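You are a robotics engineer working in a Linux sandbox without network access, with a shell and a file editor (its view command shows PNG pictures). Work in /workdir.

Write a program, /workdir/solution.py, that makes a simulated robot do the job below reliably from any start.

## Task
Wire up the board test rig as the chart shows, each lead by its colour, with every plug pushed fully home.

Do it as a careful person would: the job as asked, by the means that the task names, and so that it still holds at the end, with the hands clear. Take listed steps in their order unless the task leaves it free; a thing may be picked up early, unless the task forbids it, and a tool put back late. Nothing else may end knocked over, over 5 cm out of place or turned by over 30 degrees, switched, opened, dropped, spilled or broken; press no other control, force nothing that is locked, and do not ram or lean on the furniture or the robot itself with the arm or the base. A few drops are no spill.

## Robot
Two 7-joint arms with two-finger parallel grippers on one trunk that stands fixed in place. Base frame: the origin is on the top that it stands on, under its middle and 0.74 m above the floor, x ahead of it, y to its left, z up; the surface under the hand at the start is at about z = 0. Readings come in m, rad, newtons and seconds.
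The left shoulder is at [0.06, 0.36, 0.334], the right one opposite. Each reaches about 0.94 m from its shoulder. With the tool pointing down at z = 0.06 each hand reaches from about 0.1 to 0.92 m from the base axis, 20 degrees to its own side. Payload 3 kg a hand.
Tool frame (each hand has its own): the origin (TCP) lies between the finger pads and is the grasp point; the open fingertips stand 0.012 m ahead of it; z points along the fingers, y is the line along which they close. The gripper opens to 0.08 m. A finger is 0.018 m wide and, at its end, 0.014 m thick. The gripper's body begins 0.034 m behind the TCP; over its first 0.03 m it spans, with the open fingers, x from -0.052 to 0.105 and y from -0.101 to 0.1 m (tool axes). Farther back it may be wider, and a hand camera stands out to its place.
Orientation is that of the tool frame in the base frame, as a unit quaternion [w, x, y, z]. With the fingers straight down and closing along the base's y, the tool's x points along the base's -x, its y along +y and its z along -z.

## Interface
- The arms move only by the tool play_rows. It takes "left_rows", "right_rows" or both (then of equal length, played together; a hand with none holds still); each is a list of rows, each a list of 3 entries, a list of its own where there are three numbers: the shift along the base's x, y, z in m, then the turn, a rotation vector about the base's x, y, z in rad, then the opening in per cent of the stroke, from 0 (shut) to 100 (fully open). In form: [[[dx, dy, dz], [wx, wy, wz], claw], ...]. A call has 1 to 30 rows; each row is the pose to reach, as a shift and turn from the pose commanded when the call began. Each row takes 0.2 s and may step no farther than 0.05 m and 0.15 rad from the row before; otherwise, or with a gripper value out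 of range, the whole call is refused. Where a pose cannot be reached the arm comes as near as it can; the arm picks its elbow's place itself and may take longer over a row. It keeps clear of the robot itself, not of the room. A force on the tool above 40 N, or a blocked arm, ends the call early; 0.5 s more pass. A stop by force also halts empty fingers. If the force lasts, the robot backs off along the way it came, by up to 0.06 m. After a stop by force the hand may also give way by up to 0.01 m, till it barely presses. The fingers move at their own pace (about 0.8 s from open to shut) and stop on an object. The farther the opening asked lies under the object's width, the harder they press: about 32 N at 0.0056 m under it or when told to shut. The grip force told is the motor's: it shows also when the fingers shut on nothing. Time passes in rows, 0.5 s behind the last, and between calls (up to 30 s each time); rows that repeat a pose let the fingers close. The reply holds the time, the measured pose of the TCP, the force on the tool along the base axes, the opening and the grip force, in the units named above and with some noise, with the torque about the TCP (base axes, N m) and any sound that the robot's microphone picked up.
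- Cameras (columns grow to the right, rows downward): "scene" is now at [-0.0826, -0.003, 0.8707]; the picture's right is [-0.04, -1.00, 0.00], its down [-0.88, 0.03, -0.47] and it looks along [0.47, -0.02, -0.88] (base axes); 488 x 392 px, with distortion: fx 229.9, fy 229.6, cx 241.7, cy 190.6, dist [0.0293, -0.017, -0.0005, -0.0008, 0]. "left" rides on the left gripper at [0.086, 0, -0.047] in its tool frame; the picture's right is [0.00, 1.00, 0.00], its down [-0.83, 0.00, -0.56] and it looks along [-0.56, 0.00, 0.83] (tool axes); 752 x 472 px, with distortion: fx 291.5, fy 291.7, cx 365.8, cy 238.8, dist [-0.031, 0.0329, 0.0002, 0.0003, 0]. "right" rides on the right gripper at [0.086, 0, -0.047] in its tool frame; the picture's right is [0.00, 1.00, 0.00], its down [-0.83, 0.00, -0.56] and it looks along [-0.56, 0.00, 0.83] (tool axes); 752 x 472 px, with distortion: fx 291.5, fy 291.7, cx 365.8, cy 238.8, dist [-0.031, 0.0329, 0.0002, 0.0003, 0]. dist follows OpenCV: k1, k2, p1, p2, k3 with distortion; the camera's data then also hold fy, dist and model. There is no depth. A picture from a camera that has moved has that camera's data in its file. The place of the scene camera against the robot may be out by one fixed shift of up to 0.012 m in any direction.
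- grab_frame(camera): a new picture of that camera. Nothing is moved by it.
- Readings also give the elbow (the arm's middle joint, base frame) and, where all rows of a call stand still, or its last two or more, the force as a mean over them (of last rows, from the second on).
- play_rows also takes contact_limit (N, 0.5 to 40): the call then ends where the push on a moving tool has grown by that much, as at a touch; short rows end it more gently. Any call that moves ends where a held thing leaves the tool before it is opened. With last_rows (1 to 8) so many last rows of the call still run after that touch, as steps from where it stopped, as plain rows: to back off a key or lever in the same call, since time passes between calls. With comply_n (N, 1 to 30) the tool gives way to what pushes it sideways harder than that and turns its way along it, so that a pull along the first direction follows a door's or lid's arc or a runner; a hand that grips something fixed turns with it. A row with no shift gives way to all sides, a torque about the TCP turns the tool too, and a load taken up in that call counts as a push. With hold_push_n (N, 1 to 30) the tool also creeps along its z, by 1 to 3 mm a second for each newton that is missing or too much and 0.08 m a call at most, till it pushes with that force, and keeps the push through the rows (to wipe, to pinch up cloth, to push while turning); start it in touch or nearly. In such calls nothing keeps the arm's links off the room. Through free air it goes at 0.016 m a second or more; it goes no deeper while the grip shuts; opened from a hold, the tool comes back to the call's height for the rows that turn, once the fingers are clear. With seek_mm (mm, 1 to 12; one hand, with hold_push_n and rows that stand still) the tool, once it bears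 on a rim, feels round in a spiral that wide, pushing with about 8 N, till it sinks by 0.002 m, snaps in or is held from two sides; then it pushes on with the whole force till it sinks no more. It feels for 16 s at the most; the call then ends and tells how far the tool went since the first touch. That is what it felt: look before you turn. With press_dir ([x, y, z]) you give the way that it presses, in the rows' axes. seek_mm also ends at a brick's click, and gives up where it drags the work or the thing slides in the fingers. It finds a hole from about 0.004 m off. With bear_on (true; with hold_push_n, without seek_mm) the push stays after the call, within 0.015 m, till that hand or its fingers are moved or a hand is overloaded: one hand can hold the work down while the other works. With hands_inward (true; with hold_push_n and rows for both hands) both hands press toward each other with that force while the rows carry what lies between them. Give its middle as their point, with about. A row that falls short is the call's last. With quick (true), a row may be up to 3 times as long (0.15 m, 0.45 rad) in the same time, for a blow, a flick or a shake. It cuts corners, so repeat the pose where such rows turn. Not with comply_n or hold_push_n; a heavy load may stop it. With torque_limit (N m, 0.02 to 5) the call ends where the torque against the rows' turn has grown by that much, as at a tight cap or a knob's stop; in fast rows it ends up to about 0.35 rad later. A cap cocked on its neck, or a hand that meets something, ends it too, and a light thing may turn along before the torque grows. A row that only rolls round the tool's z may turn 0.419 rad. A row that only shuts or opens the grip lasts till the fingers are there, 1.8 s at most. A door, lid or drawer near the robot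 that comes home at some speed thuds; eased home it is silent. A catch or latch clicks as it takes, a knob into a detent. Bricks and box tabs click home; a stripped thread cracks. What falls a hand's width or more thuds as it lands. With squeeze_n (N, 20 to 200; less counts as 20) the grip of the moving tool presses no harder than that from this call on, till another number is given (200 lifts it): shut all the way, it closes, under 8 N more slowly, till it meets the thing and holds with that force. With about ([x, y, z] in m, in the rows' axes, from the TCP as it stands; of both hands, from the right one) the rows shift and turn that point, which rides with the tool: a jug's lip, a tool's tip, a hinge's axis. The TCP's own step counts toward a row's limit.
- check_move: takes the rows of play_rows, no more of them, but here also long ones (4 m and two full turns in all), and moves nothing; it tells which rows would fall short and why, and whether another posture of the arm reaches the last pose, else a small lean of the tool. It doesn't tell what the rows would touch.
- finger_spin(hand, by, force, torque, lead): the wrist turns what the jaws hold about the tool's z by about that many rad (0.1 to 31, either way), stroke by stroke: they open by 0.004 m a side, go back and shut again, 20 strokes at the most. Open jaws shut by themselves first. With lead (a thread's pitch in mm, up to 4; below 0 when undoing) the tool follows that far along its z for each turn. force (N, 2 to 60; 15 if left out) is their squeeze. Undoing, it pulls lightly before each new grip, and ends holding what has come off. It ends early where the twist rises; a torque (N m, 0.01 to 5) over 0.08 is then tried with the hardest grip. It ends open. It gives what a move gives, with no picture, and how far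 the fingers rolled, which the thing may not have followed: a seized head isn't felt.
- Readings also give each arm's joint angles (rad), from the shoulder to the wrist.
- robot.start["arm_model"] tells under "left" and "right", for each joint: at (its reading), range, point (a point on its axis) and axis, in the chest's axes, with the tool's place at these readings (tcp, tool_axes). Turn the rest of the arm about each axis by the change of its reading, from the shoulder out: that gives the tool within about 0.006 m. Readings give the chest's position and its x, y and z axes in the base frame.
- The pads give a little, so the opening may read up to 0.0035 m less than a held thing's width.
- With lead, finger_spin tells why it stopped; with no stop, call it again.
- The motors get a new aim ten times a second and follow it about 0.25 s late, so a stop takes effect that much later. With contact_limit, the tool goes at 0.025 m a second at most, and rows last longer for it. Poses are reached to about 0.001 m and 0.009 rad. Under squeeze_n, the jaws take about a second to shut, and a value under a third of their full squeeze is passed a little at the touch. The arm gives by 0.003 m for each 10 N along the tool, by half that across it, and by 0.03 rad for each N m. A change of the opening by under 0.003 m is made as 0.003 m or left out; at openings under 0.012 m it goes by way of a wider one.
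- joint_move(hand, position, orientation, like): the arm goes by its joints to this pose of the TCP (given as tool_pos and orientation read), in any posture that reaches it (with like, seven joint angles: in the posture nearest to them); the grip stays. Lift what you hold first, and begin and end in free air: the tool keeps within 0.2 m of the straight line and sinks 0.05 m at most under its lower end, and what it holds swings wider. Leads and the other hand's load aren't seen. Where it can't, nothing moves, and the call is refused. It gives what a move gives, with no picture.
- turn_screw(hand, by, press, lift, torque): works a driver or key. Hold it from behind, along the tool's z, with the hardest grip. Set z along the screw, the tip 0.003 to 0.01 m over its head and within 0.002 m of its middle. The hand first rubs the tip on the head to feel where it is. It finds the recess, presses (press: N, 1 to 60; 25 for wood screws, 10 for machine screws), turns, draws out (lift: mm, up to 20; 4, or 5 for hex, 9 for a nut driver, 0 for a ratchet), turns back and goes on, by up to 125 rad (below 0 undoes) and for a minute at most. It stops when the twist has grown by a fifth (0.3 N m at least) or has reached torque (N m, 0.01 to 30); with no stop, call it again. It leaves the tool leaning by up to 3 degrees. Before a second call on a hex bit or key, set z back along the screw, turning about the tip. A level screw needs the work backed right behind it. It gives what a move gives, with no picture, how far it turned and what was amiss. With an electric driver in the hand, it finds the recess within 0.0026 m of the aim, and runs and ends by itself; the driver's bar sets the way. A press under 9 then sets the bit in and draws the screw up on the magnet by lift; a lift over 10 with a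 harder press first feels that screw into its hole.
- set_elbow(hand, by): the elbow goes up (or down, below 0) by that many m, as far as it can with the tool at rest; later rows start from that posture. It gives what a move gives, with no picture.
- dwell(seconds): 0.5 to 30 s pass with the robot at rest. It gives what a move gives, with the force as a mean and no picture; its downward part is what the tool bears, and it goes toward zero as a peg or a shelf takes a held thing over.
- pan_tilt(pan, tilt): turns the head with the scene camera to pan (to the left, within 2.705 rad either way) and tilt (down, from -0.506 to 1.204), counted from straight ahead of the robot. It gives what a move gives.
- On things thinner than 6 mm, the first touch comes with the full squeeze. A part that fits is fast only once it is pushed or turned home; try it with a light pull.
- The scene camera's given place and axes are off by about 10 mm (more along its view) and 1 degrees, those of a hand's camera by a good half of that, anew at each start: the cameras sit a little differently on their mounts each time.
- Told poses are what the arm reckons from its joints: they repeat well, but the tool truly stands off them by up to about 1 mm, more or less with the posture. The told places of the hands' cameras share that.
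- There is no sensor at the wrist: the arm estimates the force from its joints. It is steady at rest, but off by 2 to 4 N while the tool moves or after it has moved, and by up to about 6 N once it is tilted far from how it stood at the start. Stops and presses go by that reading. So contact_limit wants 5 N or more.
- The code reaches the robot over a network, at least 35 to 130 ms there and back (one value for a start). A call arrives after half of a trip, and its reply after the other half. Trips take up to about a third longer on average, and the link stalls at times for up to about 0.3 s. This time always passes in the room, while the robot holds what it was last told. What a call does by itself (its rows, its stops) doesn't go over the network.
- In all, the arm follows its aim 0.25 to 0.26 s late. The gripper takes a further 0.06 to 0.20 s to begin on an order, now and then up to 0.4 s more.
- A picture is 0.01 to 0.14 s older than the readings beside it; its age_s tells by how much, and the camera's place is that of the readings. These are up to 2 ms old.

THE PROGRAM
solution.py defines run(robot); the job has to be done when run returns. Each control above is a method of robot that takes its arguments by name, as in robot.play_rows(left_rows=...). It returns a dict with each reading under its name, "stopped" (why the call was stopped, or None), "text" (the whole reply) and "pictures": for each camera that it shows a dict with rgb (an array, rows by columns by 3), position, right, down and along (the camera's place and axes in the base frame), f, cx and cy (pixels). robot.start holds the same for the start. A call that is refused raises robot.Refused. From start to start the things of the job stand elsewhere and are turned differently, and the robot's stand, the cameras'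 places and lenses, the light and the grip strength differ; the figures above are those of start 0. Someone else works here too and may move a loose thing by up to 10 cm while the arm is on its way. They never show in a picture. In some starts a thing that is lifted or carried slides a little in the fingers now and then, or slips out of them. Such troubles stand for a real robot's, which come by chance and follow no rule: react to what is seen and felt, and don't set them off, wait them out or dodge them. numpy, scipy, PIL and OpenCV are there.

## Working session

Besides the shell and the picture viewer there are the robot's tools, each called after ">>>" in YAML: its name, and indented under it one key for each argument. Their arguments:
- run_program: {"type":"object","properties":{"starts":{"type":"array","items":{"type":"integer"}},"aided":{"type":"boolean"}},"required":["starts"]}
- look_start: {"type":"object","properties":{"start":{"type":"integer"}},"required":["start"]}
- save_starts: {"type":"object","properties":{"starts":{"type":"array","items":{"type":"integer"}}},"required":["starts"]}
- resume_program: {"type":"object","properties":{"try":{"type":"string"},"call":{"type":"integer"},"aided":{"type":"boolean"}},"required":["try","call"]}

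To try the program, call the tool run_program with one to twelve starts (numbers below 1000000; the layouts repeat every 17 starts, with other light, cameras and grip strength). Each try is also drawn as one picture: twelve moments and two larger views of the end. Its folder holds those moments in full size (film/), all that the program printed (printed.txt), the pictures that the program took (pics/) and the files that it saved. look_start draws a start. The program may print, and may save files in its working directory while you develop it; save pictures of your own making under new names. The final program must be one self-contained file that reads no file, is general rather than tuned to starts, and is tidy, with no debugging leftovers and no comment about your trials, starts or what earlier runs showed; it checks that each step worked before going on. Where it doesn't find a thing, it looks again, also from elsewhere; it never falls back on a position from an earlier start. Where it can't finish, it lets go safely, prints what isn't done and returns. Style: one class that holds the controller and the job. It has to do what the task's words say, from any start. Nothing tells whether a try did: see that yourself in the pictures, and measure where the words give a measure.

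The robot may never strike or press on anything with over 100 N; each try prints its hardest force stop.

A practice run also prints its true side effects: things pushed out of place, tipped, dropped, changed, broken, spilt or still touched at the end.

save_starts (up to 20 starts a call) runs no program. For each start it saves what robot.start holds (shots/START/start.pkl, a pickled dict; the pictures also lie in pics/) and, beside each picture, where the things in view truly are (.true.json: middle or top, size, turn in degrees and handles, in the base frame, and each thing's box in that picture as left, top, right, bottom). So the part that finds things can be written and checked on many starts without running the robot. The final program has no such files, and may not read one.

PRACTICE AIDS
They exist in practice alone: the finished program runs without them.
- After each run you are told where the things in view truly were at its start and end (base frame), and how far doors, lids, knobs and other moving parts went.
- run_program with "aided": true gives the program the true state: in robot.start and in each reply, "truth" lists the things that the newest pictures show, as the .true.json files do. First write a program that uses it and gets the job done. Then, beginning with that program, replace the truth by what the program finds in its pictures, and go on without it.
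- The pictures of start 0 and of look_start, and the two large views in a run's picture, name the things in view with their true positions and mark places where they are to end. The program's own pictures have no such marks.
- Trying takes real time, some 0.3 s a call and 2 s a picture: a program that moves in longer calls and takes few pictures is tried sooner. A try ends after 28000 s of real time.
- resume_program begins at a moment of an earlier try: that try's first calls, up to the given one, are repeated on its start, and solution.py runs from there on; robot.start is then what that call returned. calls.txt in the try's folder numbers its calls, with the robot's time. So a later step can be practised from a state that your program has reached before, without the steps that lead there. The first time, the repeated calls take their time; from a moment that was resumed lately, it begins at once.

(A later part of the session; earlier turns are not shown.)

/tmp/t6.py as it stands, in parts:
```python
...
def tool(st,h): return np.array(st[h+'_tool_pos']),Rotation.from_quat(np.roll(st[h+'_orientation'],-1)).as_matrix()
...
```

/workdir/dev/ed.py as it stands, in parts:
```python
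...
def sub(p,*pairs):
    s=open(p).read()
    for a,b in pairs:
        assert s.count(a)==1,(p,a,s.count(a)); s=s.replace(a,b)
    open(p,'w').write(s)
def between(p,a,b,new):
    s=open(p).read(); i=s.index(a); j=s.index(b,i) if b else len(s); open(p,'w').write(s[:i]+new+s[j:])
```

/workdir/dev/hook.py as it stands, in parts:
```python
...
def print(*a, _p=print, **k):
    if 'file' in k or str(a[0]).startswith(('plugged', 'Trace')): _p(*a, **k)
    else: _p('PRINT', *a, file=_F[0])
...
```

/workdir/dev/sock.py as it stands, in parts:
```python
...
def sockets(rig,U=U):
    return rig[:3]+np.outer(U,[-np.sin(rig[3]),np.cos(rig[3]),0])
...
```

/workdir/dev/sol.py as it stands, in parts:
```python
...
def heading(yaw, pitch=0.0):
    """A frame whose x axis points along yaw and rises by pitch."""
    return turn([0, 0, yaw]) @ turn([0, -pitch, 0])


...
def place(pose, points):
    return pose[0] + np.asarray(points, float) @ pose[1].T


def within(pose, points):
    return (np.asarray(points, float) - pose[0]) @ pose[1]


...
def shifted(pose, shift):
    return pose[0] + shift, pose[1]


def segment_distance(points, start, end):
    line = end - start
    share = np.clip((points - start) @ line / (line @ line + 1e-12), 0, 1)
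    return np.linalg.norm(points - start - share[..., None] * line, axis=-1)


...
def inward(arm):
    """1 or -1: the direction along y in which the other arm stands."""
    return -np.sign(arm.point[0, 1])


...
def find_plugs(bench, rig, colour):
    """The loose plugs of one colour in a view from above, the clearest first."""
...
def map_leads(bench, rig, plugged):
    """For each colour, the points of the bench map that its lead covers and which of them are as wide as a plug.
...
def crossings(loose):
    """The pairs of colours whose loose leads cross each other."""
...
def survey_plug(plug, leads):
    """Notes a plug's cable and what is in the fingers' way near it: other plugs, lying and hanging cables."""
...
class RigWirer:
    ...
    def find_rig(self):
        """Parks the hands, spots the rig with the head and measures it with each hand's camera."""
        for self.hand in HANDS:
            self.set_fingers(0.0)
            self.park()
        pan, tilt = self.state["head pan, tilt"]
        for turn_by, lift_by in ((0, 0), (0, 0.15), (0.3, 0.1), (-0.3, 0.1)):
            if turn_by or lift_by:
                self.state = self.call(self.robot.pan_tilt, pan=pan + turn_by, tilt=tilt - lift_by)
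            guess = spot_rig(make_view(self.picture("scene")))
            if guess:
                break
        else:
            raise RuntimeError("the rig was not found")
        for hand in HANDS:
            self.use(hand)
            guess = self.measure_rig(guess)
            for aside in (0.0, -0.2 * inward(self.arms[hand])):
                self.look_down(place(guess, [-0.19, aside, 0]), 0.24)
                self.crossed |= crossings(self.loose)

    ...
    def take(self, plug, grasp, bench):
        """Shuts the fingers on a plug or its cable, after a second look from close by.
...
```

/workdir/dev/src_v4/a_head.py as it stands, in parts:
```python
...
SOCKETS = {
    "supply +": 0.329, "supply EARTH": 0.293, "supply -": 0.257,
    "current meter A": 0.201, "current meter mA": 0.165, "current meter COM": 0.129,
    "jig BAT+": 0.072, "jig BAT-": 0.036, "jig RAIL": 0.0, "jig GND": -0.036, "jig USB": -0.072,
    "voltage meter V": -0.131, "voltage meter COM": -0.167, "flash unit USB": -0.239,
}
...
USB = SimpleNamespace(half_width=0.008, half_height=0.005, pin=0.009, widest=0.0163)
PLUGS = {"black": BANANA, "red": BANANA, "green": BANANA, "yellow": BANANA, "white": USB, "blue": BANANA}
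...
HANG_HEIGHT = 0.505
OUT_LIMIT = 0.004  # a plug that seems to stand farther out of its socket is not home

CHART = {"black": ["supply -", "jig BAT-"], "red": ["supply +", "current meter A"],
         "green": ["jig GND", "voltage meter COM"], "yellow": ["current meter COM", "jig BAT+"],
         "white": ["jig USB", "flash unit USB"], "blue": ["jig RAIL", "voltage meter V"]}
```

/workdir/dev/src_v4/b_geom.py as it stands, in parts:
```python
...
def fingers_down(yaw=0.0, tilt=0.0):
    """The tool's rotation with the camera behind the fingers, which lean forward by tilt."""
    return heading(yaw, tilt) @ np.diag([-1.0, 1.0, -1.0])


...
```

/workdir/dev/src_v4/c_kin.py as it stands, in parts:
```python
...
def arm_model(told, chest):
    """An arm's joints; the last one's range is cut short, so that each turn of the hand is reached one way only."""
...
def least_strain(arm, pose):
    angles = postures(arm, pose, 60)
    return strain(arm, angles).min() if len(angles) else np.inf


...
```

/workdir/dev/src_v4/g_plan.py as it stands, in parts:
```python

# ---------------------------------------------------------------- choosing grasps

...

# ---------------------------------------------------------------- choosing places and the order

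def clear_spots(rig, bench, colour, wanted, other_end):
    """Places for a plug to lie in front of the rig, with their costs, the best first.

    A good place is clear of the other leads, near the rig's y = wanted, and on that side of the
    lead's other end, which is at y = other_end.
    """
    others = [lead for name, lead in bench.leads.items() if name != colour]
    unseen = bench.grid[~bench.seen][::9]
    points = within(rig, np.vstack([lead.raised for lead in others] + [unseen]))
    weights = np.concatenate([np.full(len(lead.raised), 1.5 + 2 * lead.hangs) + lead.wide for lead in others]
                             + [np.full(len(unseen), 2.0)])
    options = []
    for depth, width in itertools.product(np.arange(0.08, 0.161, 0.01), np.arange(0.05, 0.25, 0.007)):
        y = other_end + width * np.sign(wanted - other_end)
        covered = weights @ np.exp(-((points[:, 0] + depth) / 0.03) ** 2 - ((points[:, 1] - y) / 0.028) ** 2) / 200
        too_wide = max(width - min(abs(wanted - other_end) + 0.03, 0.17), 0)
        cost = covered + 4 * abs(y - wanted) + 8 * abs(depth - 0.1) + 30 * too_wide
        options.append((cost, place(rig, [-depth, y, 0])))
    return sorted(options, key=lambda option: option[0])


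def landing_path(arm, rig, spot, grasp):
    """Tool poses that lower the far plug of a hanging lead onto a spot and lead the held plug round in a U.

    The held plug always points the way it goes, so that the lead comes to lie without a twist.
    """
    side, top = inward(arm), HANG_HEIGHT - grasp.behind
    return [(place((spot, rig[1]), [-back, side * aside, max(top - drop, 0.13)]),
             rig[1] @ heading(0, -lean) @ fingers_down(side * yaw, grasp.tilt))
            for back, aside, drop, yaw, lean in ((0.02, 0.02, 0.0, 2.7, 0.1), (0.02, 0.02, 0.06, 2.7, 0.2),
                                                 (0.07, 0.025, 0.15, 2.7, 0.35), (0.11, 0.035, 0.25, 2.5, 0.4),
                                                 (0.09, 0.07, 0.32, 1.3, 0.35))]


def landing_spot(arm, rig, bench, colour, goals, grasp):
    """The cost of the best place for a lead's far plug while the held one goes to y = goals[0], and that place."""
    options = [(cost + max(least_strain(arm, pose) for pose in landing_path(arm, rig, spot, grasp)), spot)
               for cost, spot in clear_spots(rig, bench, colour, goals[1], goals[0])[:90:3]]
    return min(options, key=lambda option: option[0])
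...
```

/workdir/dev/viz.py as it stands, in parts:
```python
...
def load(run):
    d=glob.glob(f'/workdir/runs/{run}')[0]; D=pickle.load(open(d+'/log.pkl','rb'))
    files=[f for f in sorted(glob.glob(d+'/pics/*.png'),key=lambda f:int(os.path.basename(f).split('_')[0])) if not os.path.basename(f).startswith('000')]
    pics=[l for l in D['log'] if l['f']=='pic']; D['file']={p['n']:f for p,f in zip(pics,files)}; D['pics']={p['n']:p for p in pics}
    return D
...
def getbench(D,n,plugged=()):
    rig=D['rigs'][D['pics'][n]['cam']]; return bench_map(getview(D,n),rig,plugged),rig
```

View /tmp/m.png

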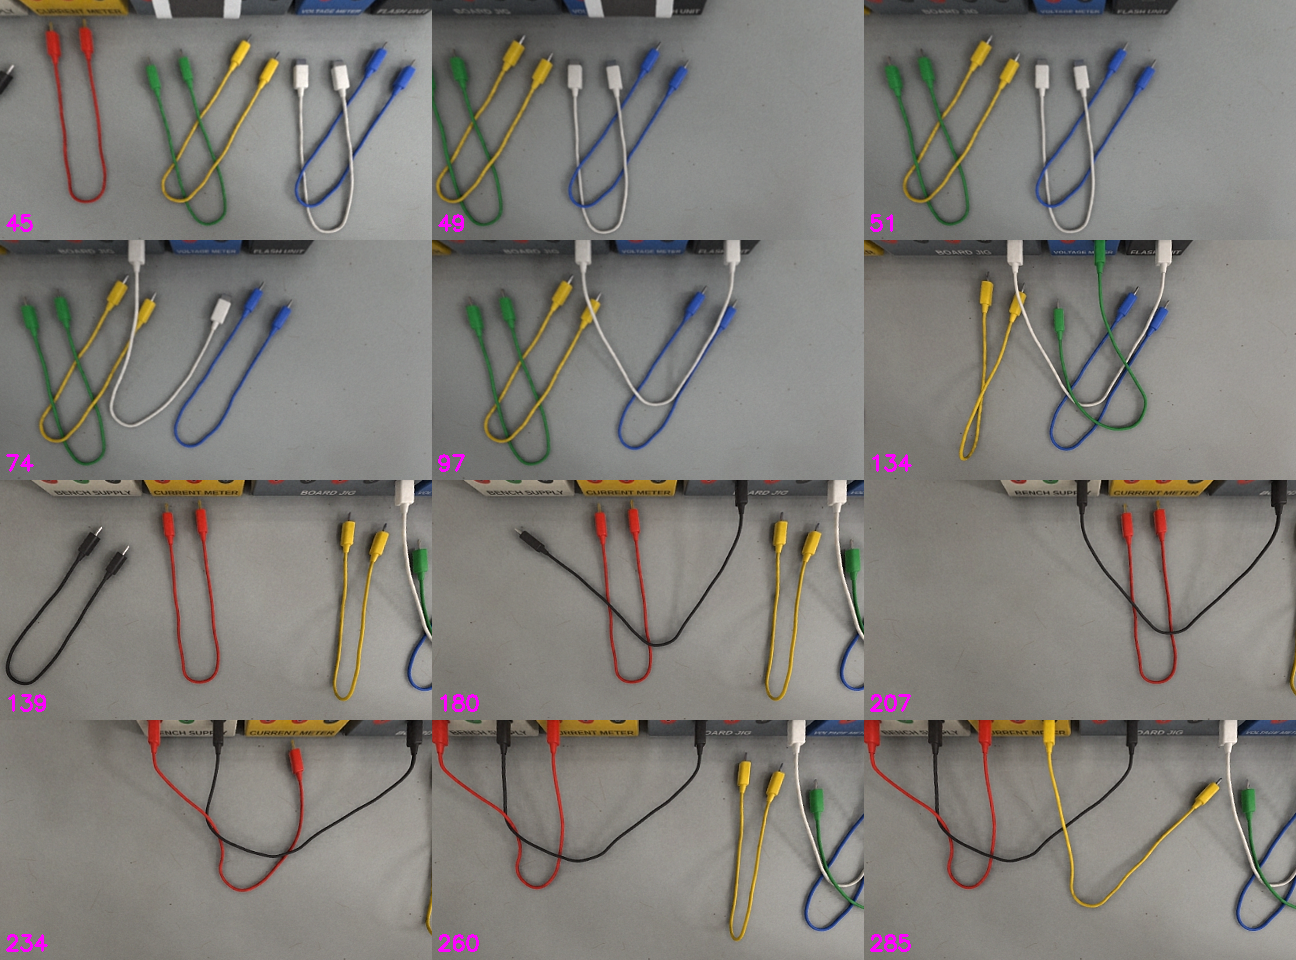

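```bash
cd /workdir; cat > dev/t51.py <<'E'
import sys; sys.path.insert(0,'/workdir/dev')
from viz import *
S=pickle.load(open('/workdir/shots/0/start.pkl','rb'))
arm=arm_model(S['arm_model']['right'],np.array(S['chest position']))
ys=np.arange(-0.35,0.31,0.05)
print('right hand; y',ys*100)
for x in (0.24,0.28,0.32):
  for z in (0.17,0.33,0.5):
    for yaw in (0,0.8,1.5,2.1,2.7):
        print('x%.2f z%.2f yaw%.1f'%(x,z,yaw),' '.join('%4.0f'%min(least_strain(arm,(np.array([x,y,z]),fingers_down(yaw,0.0))),999) for y in ys))
E
python3 dev/t51.py
```

```text
right hand; y [-35. -30. -25. -20. -15. -10.  -5.  -0.   5.  10.  15.  20.  25.  30.]
x0.24 z0.17 yaw0.0  999  999   35  999   73   24    8    2    2    0    0    0   10   32
x0.24 z0.17 yaw0.8   46  999  999  999   86   24    8    2    0    0    0    8   21   26
x0.24 z0.17 yaw1.5   67   49   37  999   83   24    8    2    0    0    0    0   12   35
x0.24 z0.17 yaw2.1   49   57   53  999   83   24    8    2    0    0    0    0    0    6
x0.24 z0.17 yaw2.7   21   28   38  999   84   24    8    2    0    0    0    0    0    0
x0.24 z0.33 yaw0.0   42   28   11    6    5    5    4    5    4    2    2    0    5   22
x0.24 z0.33 yaw0.8   22   22   19   11    6    5    4    4    5    3    0    4   13   17
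x0.24 z0.33 yaw1.5   40   25   10    6    7    6    4    4    5    3    0    0    7   24
x0.24 z0.33 yaw2.1   28   31   21   10    7    6    4    4    5    3    0    0    0    4
x0.24 z0.33 yaw2.7  134   20   15   10    7    6    4    4    5    3    0    0    0    1
x0.24 z0.50 yaw0.0    3    5    3    3    3    2    2    3    2    1    1    0    3   20
x0.24 z0.50 yaw0.8    3    5    3    2    2    3    3    2    3    2    0    0    3   20
x0.24 z0.50 yaw1.5    3    5    4    3    2    2    3    2    2    2    0    0    3   20
x0.24 z0.50 yaw2.1   11    5    3    3    2    2    3    2    2    2    0    0    3   20
x0.24 z0.50 yaw2.7   15   13    6    4    3    3    3    2    2    2    0    0    3   20
x0.28 z0.17 yaw0.0  999  999  999    9    8    6    4    1    0    0    0    0    1   10
x0.28 z0.17 yaw0.8  999  999  999    9    6    5    4    1    0    0    0    0    3    5
x0.28 z0.17 yaw1.5  999  999  999   10    6    5    4    1    0    0    0    0    2   12
x0.28 z0.17 yaw2.1  999  999  999   10    6    5    4    1    0    0    0    0    0    0
x0.28 z0.17 yaw2.7  999  999  999   12    7    5    4    1    0    0    0    0    0    0
x0.28 z0.33 yaw0.0   16   10    4    3    3    3    4    4    3    1    0    0    0    6
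x0.28 z0.33 yaw0.8    5    6    5    4    4    3    3    4    3    1    0    0    1    2
x0.28 z0.33 yaw1.5   15    9    4    4    4    4    3    4    3    1    0    0    1    7
x0.28 z0.33 yaw2.1    9   10    7    4    4    4    3    4    3    1    0    0    0    0
x0.28 z0.33 yaw2.7  126   12    7    5    4    4    3    4    3    1    0    0    0    0
x0.28 z0.50 yaw0.0    1    2    2    2    2    2    2    2    2    1    1    0    3   19
x0.28 z0.50 yaw0.8    1    2    2    2    2    2    2    2    1    1    1    0    3   19
x0.28 z0.50 yaw1.5    1    2    3    2    2    2    2    2    1    1    0    0    3   19
x0.28 z0.50 yaw2.1    5    3    3    2    2    2    2    2    1    1    0    0    3   19
x0.28 z0.50 yaw2.7  115   10    5    3    2    2    2    2    1    1    0    0    3   19
x0.32 z0.17 yaw0.0   28   11    7    5    3    2    2    0    0    0    0    0    0    0
x0.32 z0.17 yaw0.8   43   20    7    4    4    3    2    0    0    0    0    0    0    0
x0.32 z0.17 yaw1.5   41   18    7    4    4    3    2    1    0    0    0    0    0    1
x0.32 z0.17 yaw2.1   43   18    7    4    4    3    2    1    0    0    0    0    0    0
x0.32 z0.17 yaw2.7  351  289   14    7    5    3    2    1    0    0    0    0    0    0
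x0.32 z0.33 yaw0.0    3    2    2    3    3    3    3    2    2    1    0    0    0    0
x0.32 z0.33 yaw0.8    3    3    3    3    3    3    3    3    2    0    0    0    0    0
x0.32 z0.33 yaw1.5    3    3    3    3    3    3    3    3    2    0    0    0    0    0
x0.32 z0.33 yaw2.1    3    3    3    3    3    3    3    3    2    0    0    0    0    0
x0.32 z0.33 yaw2.7   19    9    6    4    3    3    3    3    2    0    0    0    0    0
x0.32 z0.50 yaw0.0    0    1    1    1    2    2    1    1    1    0    0    0    3  999
x0.32 z0.50 yaw0.8    0    1    2    1    1    1    2    1    1    0    0    0    3  999
x0.32 z0.50 yaw1.5    0    1    2    1    1    1    1    1    1    1    0    0    3  999
x0.32 z0.50 yaw2.1    2    2    2    1    1    1    1    1    1    1    0    0    3  999
x0.32 z0.50 yaw2.7   91    7    4    2    2    1    2    1    1    1    0    0    3  999
```

```bash
cd /workdir; cat dev/ed.py; cat > /tmp/e1.py <<'E'
import sys; sys.path.insert(0,'/workdir/dev')
from ed import *
between('g_plan.py','# ---------------------------------------------------------------- choosing places and the order',None,'''# ---------------------------------------------------------------- choosing places

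def rig_y(rig, plug):
    return within(rig, plug.middle)[1]


def clear_spots(rig, bench, colour, wanted, other_end):
    """Places for a plug to lie in front of the rig, with their costs, the best first.

    A good place is clear of the other leads, near the rig's y = wanted, and on that side of the
    lead's other end, which is at y = other_end.
    """
    others = [lead for name, lead in bench.leads.items() if name != colour]
    unseen = bench.grid[~bench.seen][::9]
    points = within(rig, np.vstack([lead.raised for lead in others] + [unseen]))
    weights = np.concatenate([np.full(len(lead.raised), 1.5 + 2 * lead.hangs) + lead.wide for lead in others]
                             + [np.full(len(unseen), 2.0)])
    options = []
    for depth, y in itertools.product(np.arange(0.08, 0.161, 0.01), wanted + np.arange(-0.14, 0.141, 0.007)):
        if SLOTS[0] - 0.04 < y < SLOTS[-1] + 0.04:
            covered = weights @ np.exp(-((points[:, 0] + depth) / 0.03) ** 2 - ((points[:, 1] - y) / 0.028) ** 2) / 200
            width = (y - other_end) * np.sign(wanted - other_end)
            cost = (covered + 8 * abs(y - wanted) + 8 * abs(depth - 0.09) + (width < 0)
                    + 80 * max(0.045 - abs(width), 0) + 30 * max(abs(width) - 0.22, 0))
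            options.append((cost, place(rig, [-depth, y, 0])))
    return sorted(options, key=lambda option: option[0])


def laying_pose(arm, spots, grasp):
    """The tool's pose that lays a held plug on the best of some spots, pointing at the rig."""
    options = [(cost, (spot + [-grasp.behind, 0, min(grasp.tool[0][2], 0.017)], fingers_down(0, grasp.tilt)))
               for cost, spot in spots[:120:2]]
    return min(options, key=lambda option: option[0] + least_strain(arm, option[1]) / 3)[1]


def lifting_path(arm, plug, grasp):
    """The cost of the best way to lift a whole lead by a plug, and its tool poses.

    The hand goes up over the lead's bend, so that a lead that is hooked into it is not dragged toward the rig.
    """
    bend, side, options = plug.cable[:20][-1][0], inward(arm), []
    for x, aside in itertools.product((0.24, 0.28, 0.32, 0.36), (-0.1, -0.05, 0.0, 0.05, 0.1, 0.15)):
        path = [(np.array([x, bend[1] + aside * side, z]), fingers_down(side * yaw))
                for z, yaw in ((0.17, 0.8), (HANG_HEIGHT - grasp.behind, 2.1))]
        options.append((15 * np.linalg.norm((path[0][0] - bend)[:2]) + max(least_strain(arm, pose) for pose in path) / 3,
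                        path))
    return min(options, key=lambda option: option[0])


def landing_path(arm, rig, spots, grasp):
    """The cost of the best spot for the far plug of a hanging lead, that spot, and the tool's poses to land it.

    The held plug is led round in a U. It always points the way it goes, so that the lead gets no twist.
    """
    side, top, options = inward(arm), HANG_HEIGHT - grasp.behind, []
    for cost, spot in spots[:90:3]:
        path = [(place((spot, rig[1]), [-back, side * aside, max(top - drop, 0.13)]),
                 rig[1] @ heading(0, -lean) @ fingers_down(side * yaw, grasp.tilt))
                for back, aside, drop, yaw, lean in LANDING]
        options.append((cost + max(least_strain(arm, pose) for pose in path) / 3, spot, path))
    return min(options, key=lambda option: option[0])


def pair_up(rig, plugs, names):
    """Pairs of a plug and a socket's name, with costs: the lead's other plug is neither covered nor dragged along."""
    pairs = []
    for plug, name in itertools.product(plugs, names):
        cost = 2 * abs(SOCKETS[name] - rig_y(rig, plug))
        for other in plugs:
            if other is not plug:
                point = within(rig, other.middle)[:2]
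                leg = np.array([[-0.07, SOCKETS[name]], [point[0] - 0.17, rig_y(rig, plug)]])
                gap = min(segment_distance(point, *leg), segment_distance(point, leg[0] * [0, 1], leg[0]))
                cost += 2.5 * np.exp(-(gap / 0.028) ** 2) + 12 * max(abs(SOCKETS[name] - point[1]) - 0.14, 0)
        pairs.append((cost, plug, name))
    return pairs


# ---------------------------------------------------------------- choosing the order

def lead_places(rig, plugs):
    """Points of a loose lead in the rig's frame, its plugs first: as it lies, and as it would lie in each slot."""
    stops, ends = (0, 5, 10, 15), (plugs * 2)[:2]
    lying = [within(rig, plug.cable[:stop + 1][-1][0])[:2] for stop in stops for plug in ends]
    laid = [[-0.09 - 0.01 * stop, side * LEAD_WIDTH / 2] for stop in stops for side in (-1, 1)]
    return np.concatenate([[lying], laid + np.outer(SLOTS, [0, 1])[:, None]])


def covering(ends, places):
    """How badly a lead that hangs in a V between two points along the rig covers a loose lead in each place."""
    depth, aside = -places[..., 0], np.abs(places[..., 1] - np.mean(ends))
    outside = aside - np.interp(depth, (0.07, 0.2), (np.ptp(ends) / 2, 0.02))
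    under = (np.exp(-(np.hypot(np.maximum(outside, 0), np.maximum(depth - 0.2, 0)) / 0.03) ** 2)
             * np.interp(-outside, (0.03, 0.07), (1.0, 0.5)))
    return 1.5 * under[:, :2].sum(1) + 0.3 * under[:, 2:].max(1)


def overlap(first, second):
    """How much two loose leads are in each other's way, for each pair of their places."""
    offsets = (first[:, None, :, None] - second[:, None]) / [0.06, 0.028]
    near = np.exp(-np.sum(offsets ** 2, -1))
    return 3 * np.maximum(near[:, :, :2].max((2, 3)), near[..., :2].max((2, 3))) + 0.5 * near.max((2, 3))


def next_action(rig, wiring, loose, linked, movable):
    """The lead to go on with, the slot to move it to (None: it is plugged in), and whether it is lifted for that.

    A plugged lead hangs over the bench in front of its sockets, where plugs are then hard to take. So all
    orders are played through, in which the leads that would be covered may first be moved to a free slot.
    """
    ends = {colour: np.array([SOCKETS[name] for name in names]) for colour, names in wiring.items()}
    places = {colour: lead_places(rig, plugs) for colour, plugs in loose.items()}
    ys = {colour: places[colour][:, :2, 1].mean(1) for colour in loose}
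    goals = {colour: np.clip(ys[colour], ends[colour].min(), ends[colour].max()) for colour in loose}
    far = {colour: np.interp(np.abs(ys[colour] - goals[colour]), (0.05, 0.19, 0.5), (0, 0.3, 6)) for colour in loose}
    covered = {(top, lead): covering(ends[top], places[lead]) for top in wiring for lead in loose}
    crowded = {pair: overlap(places[pair[0]], places[pair[1]]) for pair in itertools.permutations(loose, 2)}
    base_y = np.abs(np.r_[0, SLOTS] + rig[0][1])

    def hindered(top, lead, at):
        """A lead is covered by the one that is plugged in, or lies on that one's way to its sockets."""
        return covered[top, lead] + ((ys[lead] - ys[top][at[top]]) * (ys[lead] - goals[top][at[top]]) < 0)

    def hooks(lead, at):
        return 2.5 * sum(lead in pair and not any(at.get(colour) for colour in pair) for pair in linked)

    def picking(lead, others, at):
        costs = [sum(plug.crowding.get(other, 0) for other in others if not at[other]) for plug in loose[lead]]
        return (min(costs) + 0.5 * max(costs)) * (not at[lead])

    def moving(lead, others, at):
        """The costs of moving a lead to each slot, and for which it has to be lifted rather than shifted."""
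        lifted = np.abs(ys[lead] - ys[lead][0]) > (0 if hooks(lead, at) else 0.2)
        for other in others:
            lifted |= (ys[other][at[other]] - ys[lead][0]) * (ys[other][at[other]] - ys[lead]) < 0
        barred = (base_y > np.where(lifted, 0.26, 0.49)) | lifted & (PLUGS[lead] is USB) | (lead not in movable)
        return (1 + 0.3 * lifted + 100 * barred + sum(crowded[lead, other][:, at[other]] for other in others)
                + sum(covered[top, lead] for top in wiring if top != lead and top not in others)), lifted

    def outcome(order):
        at, total, actions = dict.fromkeys(order, 0), 0.0, []
        for turn_number, colour in enumerate(order):
            later = order[turn_number + 1:]
            for rank, lead in [*enumerate(later, 1), (0, colour)]:
                if at[lead] or hooks(lead, at) + (rank and hindered(colour, lead, at)[0]) < 0.3:
                    continue
                others = [other for other in (colour, *later) if other != lead]
                costs, lifted = moving(lead, others, at)
                costs[0] = hooks(lead, at)
                slot = np.argmin(costs + far[lead] + sum(hindered(top, lead, at) for top in others[:rank]))
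                if slot:
                    total += costs[slot] + picking(lead, others, at) + 0.01 * len(later)
                    at[lead] = slot
                    actions.append((lead, SLOTS[slot - 1], bool(lifted[slot])))
            total += (far[colour][at[colour]] + hooks(colour, at) + picking(colour, later, at)
                      + sum(hindered(colour, lead, at)[at[lead]] for lead in later))
            actions.append((colour, None, False))
        return total, actions

    return min(map(outcome, itertools.permutations(loose)), key=lambda result: result[0])[1][0]
''')
sub('a_head.py',('''OUT_LIMIT = 0.004  # a plug that seems to stand farther out of its socket is not home
''','''OUT_LIMIT = 0.004  # a plug that seems to stand farther out of its socket is not home

# Loose leads: the places along the rig where one may be laid, the distance between its plugs there, and
# the hand's way to land it (back from and aside of the far plug's spot, down, turned and leaning).
SLOTS = np.arange(-0.36, 0.431, 0.01)
LEAD_WIDTH = 0.05
LANDING = ((0.02, 0.02, 0.0, 2.7, 0.1), (0.02, 0.02, 0.06, 2.7, 0.2), (0.07, 0.025, 0.15, 2.7, 0.35),
           (0.11, 0.035, 0.25, 2.5, 0.4), (0.09, 0.07, 0.32, 1.3, 0.35))
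'''))
E
python3 /tmp/e1.py
cat > dev/t52.py <<'E'
import sys; sys.path.insert(0,'/workdir/dev')
from viz import *
import time,re
src=open('/workdir/dev/sol.py').read(); i=src.index('def next_action'); j=src.index('# ------',i)
exec(src[i:j].replace('key=lambda result: result[0])[1][0]','key=lambda result: result[0])'))
seen=set()
if not os.path.exists('/tmp/lay.pkl'):
  out={}
  for r in sorted(glob.glob('/workdir/runs/0*_*'),reverse=True):
    k=int(r.split('start')[1])%17
    if k in seen: continue
    try:
        D=load(os.path.basename(r)); looks=[l for l in D['log'] if l['f']=='look_down'][:4 if int(os.path.basename(r)[:3])>15 else 2]
        if len(looks)<2: continue
        loose={c:[] for c in PLUGS}; cr=set()
        for l in looks:
            b,rig=getbench(D,l['n']); leads=map_leads(b,rig,{}); pass
            for c in PLUGS:
                f=find_plugs(b,rig,c)[:2]
                for p in f: survey_plug(p,leads)
                loose[c]=(f+[o for o in loose[c] if all(np.linalg.norm(o.middle-p.middle)>0.03 for p in f)])[:2]
            cr|=crossings(loose)
    except Exception as e: print(r,repr(e)); continue
    seen.add(k); out[k]=(rig,loose,cr)
  pickle.dump(out,open('/tmp/lay.pkl','wb'))
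mid={c:np.mean([SOCKETS[n] for n in CHART[c]]) for c in CHART}
for k,(rig,loose,cr) in sorted(pickle.load(open('/tmp/lay.pkl','rb')).items()):
    cr={p for p in cr if np.ptp([mid[c] for c in p])>0.15}
    print(k,'RAIL %.2f'%rig[0][1],' '.join('-'.join(c[:3] for c in p) for p in cr),'|',' '.join(c[:3]+str([(round(within(rig,p.middle)[0]*100),round(within(rig,p.middle)[1]*100)) for p in loose[c]]).replace(' ','') for c in PLUGS))
    t=time.time(); tot,acts=next_action(rig,CHART,loose,cr,set(CHART))
    print('    %.1f'%tot,' '.join(c if s is None else '%s%s%.2f'%(c.upper(),'^' if l else '>',s) for c,s,l in acts),'%.1fs'%(time.time()-t))
E
cat src/[a-h]_*.py > dev/sol.py; python3 dev/t52.py
```

```text
import os
os.chdir('/workdir/src')
def sub(p,*pairs):
    s=open(p).read()
    for a,b in pairs:
        assert s.count(a)==1,(p,a,s.count(a)); s=s.replace(a,b)
    open(p,'w').write(s)
def between(p,a,b,new):
    s=open(p).read(); i=s.index(a); j=s.index(b,i) if b else len(s); open(p,'w').write(s[:i]+new+s[j:])
0 RAIL -0.02 gre-yel | bla[(-6,31),(-4,35)] red[(-9,23),(-6,20)] gre[(-12,4),(-14,7)] yel[(-11,-5),(-10,-2)] whi[(-5,-10),(-4,-14)] blu[(-11,-24),(-14,-21)]
    6.9 GREEN^0.06 BLACK>0.41 red BLUE>-0.32 white YELLOW^0.15 green yellow black blue 0.6s
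1 RAIL -0.02 yel-whi | bla[(-13,27),(-14,31)] red[(-14,8),(-15,12)] gre[(-5,9),(-4,5)] yel[(-4,-6),(-6,-2)] whi[(-4,-15),(-3,-11)] blu[(-13,-28),(-12,-24)]
    6.1 BLACK>0.41 red YELLOW^0.15 white GREEN>0.00 yellow green black blue 0.6s
2 RAIL -0.07  | bla[(-17,19),(-17,15)] red[(-6,17),(-7,21)] gre[(-5,8),(-7,11)] yel[(-7,-4),(-8,-8)] whi[(-7,-15),(-8,-19)] blu[(-6,-30),(-7,-26)]
    5.8 red YELLOW^0.32 white green black yellow blue 0.6s
3 RAIL -0.02 gre-yel | bla[(-8,32),(-6,28)] red[(-12,15),(-12,19)] gre[(-11,10),(-9,6)] yel[(-3,-3),(-5,-6)] whi[(-13,-9),(-14,-13)] blu[(-2,-29),(-4,-25)]
    7.0 GREEN^-0.20 BLACK>0.41 red yellow WHITE>0.01 green BLUE>-0.32 white black blue 0.6s
5 RAIL -0.02  | bla[(-8,30),(-10,26)] red[(-13,16),(-14,20)] gre[(-5,13),(-6,17)] yel[(-4,4),(-6,8)] whi[(-5,-16),(-4,-12)] blu[(-9,-29),(-10,-25)]
    3.8 white green BLACK>0.41 red yellow blue black 0.6s
7 RAIL -0.02 gre-red yel-whi | bla[(-9,29),(-11,33)] red[(-4,18),(-3,15)] gre[(-13,3),(-12,7)] yel[(-9,-2),(-7,-6)] whi[(-11,-12),(-9,-16)] blu[(-6,-29),(-6,-25)]
    9.1 YELLOW^-0.05 GREEN^-0.02 BLACK>0.41 red yellow BLUE>-0.32 white green black blue 0.7s
8 RAIL -0.12  | bla[(-8,30),(-7,26)] red[(-13,14),(-16,17)] gre[(-5,9),(-5,5)] yel[(-11,-1),(-12,3)] whi[(-8,-16),(-9,-20)] blu[(-1,-34),(0,-30)]
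    3.1 white green BLACK>0.41 red yellow black blue 0.6s
12 RAIL 0.08 gre-yel | bla[(-9,27),(-6,30)] red[(-3,16),(-4,20)] gre[(-7,3),(-8,7)] yel[(-5,-4),(-7,-7)] whi[(-8,-11),(-8,-16)] blu[(-6,-21),(-8,-24)]
    5.4 GREEN^-0.34 yellow BLUE^0.00 white blue green BLACK>0.40 red black 0.6s
14 RAIL -0.12 gre-bla gre-red yel-red | bla[(-16,29),(-14,26)] red[(-4,15),(-5,19)] gre[(-13,6),(-11,9)] yel[(-6,1),(-8,-3)] whi[(-9,-8),(-10,-12)] blu[(-5,-20),(-6,-24)]
    9.2 GREEN^-0.01 RED^0.37 yellow BLUE>-0.32 white green black red blue 0.7s
16 RAIL -0.12  | bla[(-12,26),(-15,29)] red[(-11,19),(-9,16)] gre[(-10,7),(-12,11)] yel[(-3,-4),(-4,0)] whi[(-9,-13),(-10,-17)] blu[(-3,-23),(-4,-27)]
    5.9 BLACK>0.41 red YELLOW^0.17 BLUE>-0.32 white green yellow black blue 0.6s
```

```bash
cd /workdir; cat > /tmp/e2.py <<'E'
import sys; sys.path.insert(0,'/workdir/dev')
from ed import *
sub('g_plan.py',('''    def hooks(lead, at):
        return 2.5 * sum(lead in pair and not any(at.get(colour) for colour in pair) for pair in linked)
''','''    def hooks(at, *leads):
        return 2.5 * sum(pair.issuperset(leads) and not any(map(at.get, pair)) for pair in linked)
'''),
("if at[lead] or hooks(lead, at) + (rank","if at[lead] or hooks(at, lead, colour) + (rank"),
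("(0 if hooks(lead, at) else 0.2)","(0 if hooks(at, lead) else 0.2)"),
("costs[0] = hooks(lead, at)","costs[0] = hooks(at, lead)"),
("hooks(colour, at)","hooks(at, colour)"))
E
python3 /tmp/e2.py; cat src/[a-h]_*.py > dev/sol.py; python3 dev/t52.py | grep -v RAIL
```

```text
    4.8 BLACK>0.41 red BLUE>-0.32 white YELLOW^0.14 green yellow black blue 0.7s
    5.0 BLACK>0.41 red YELLOW^0.15 white green yellow black blue 0.7s
    5.8 red YELLOW^0.32 white green black yellow blue 0.6s
    5.7 BLACK>0.41 red YELLOW^0.16 BLUE>-0.32 white green yellow black blue 0.7s
    3.8 white green BLACK>0.41 red yellow blue black 0.7s
    6.9 BLACK>0.41 RED^0.25 red BLUE>-0.32 YELLOW^0.14 white blue green yellow black 0.7s
    3.1 white green BLACK>0.41 red yellow black blue 0.6s
    4.6 BLACK>0.40 red GREEN^-0.34 yellow BLUE^0.00 white blue black green 0.6s
    7.2 BLUE>-0.32 white RED^0.37 GREEN^-0.13 yellow black red green blue 0.6s
    5.9 BLACK>0.41 red YELLOW^0.17 BLUE>-0.32 white green yellow black blue 0.6s
```

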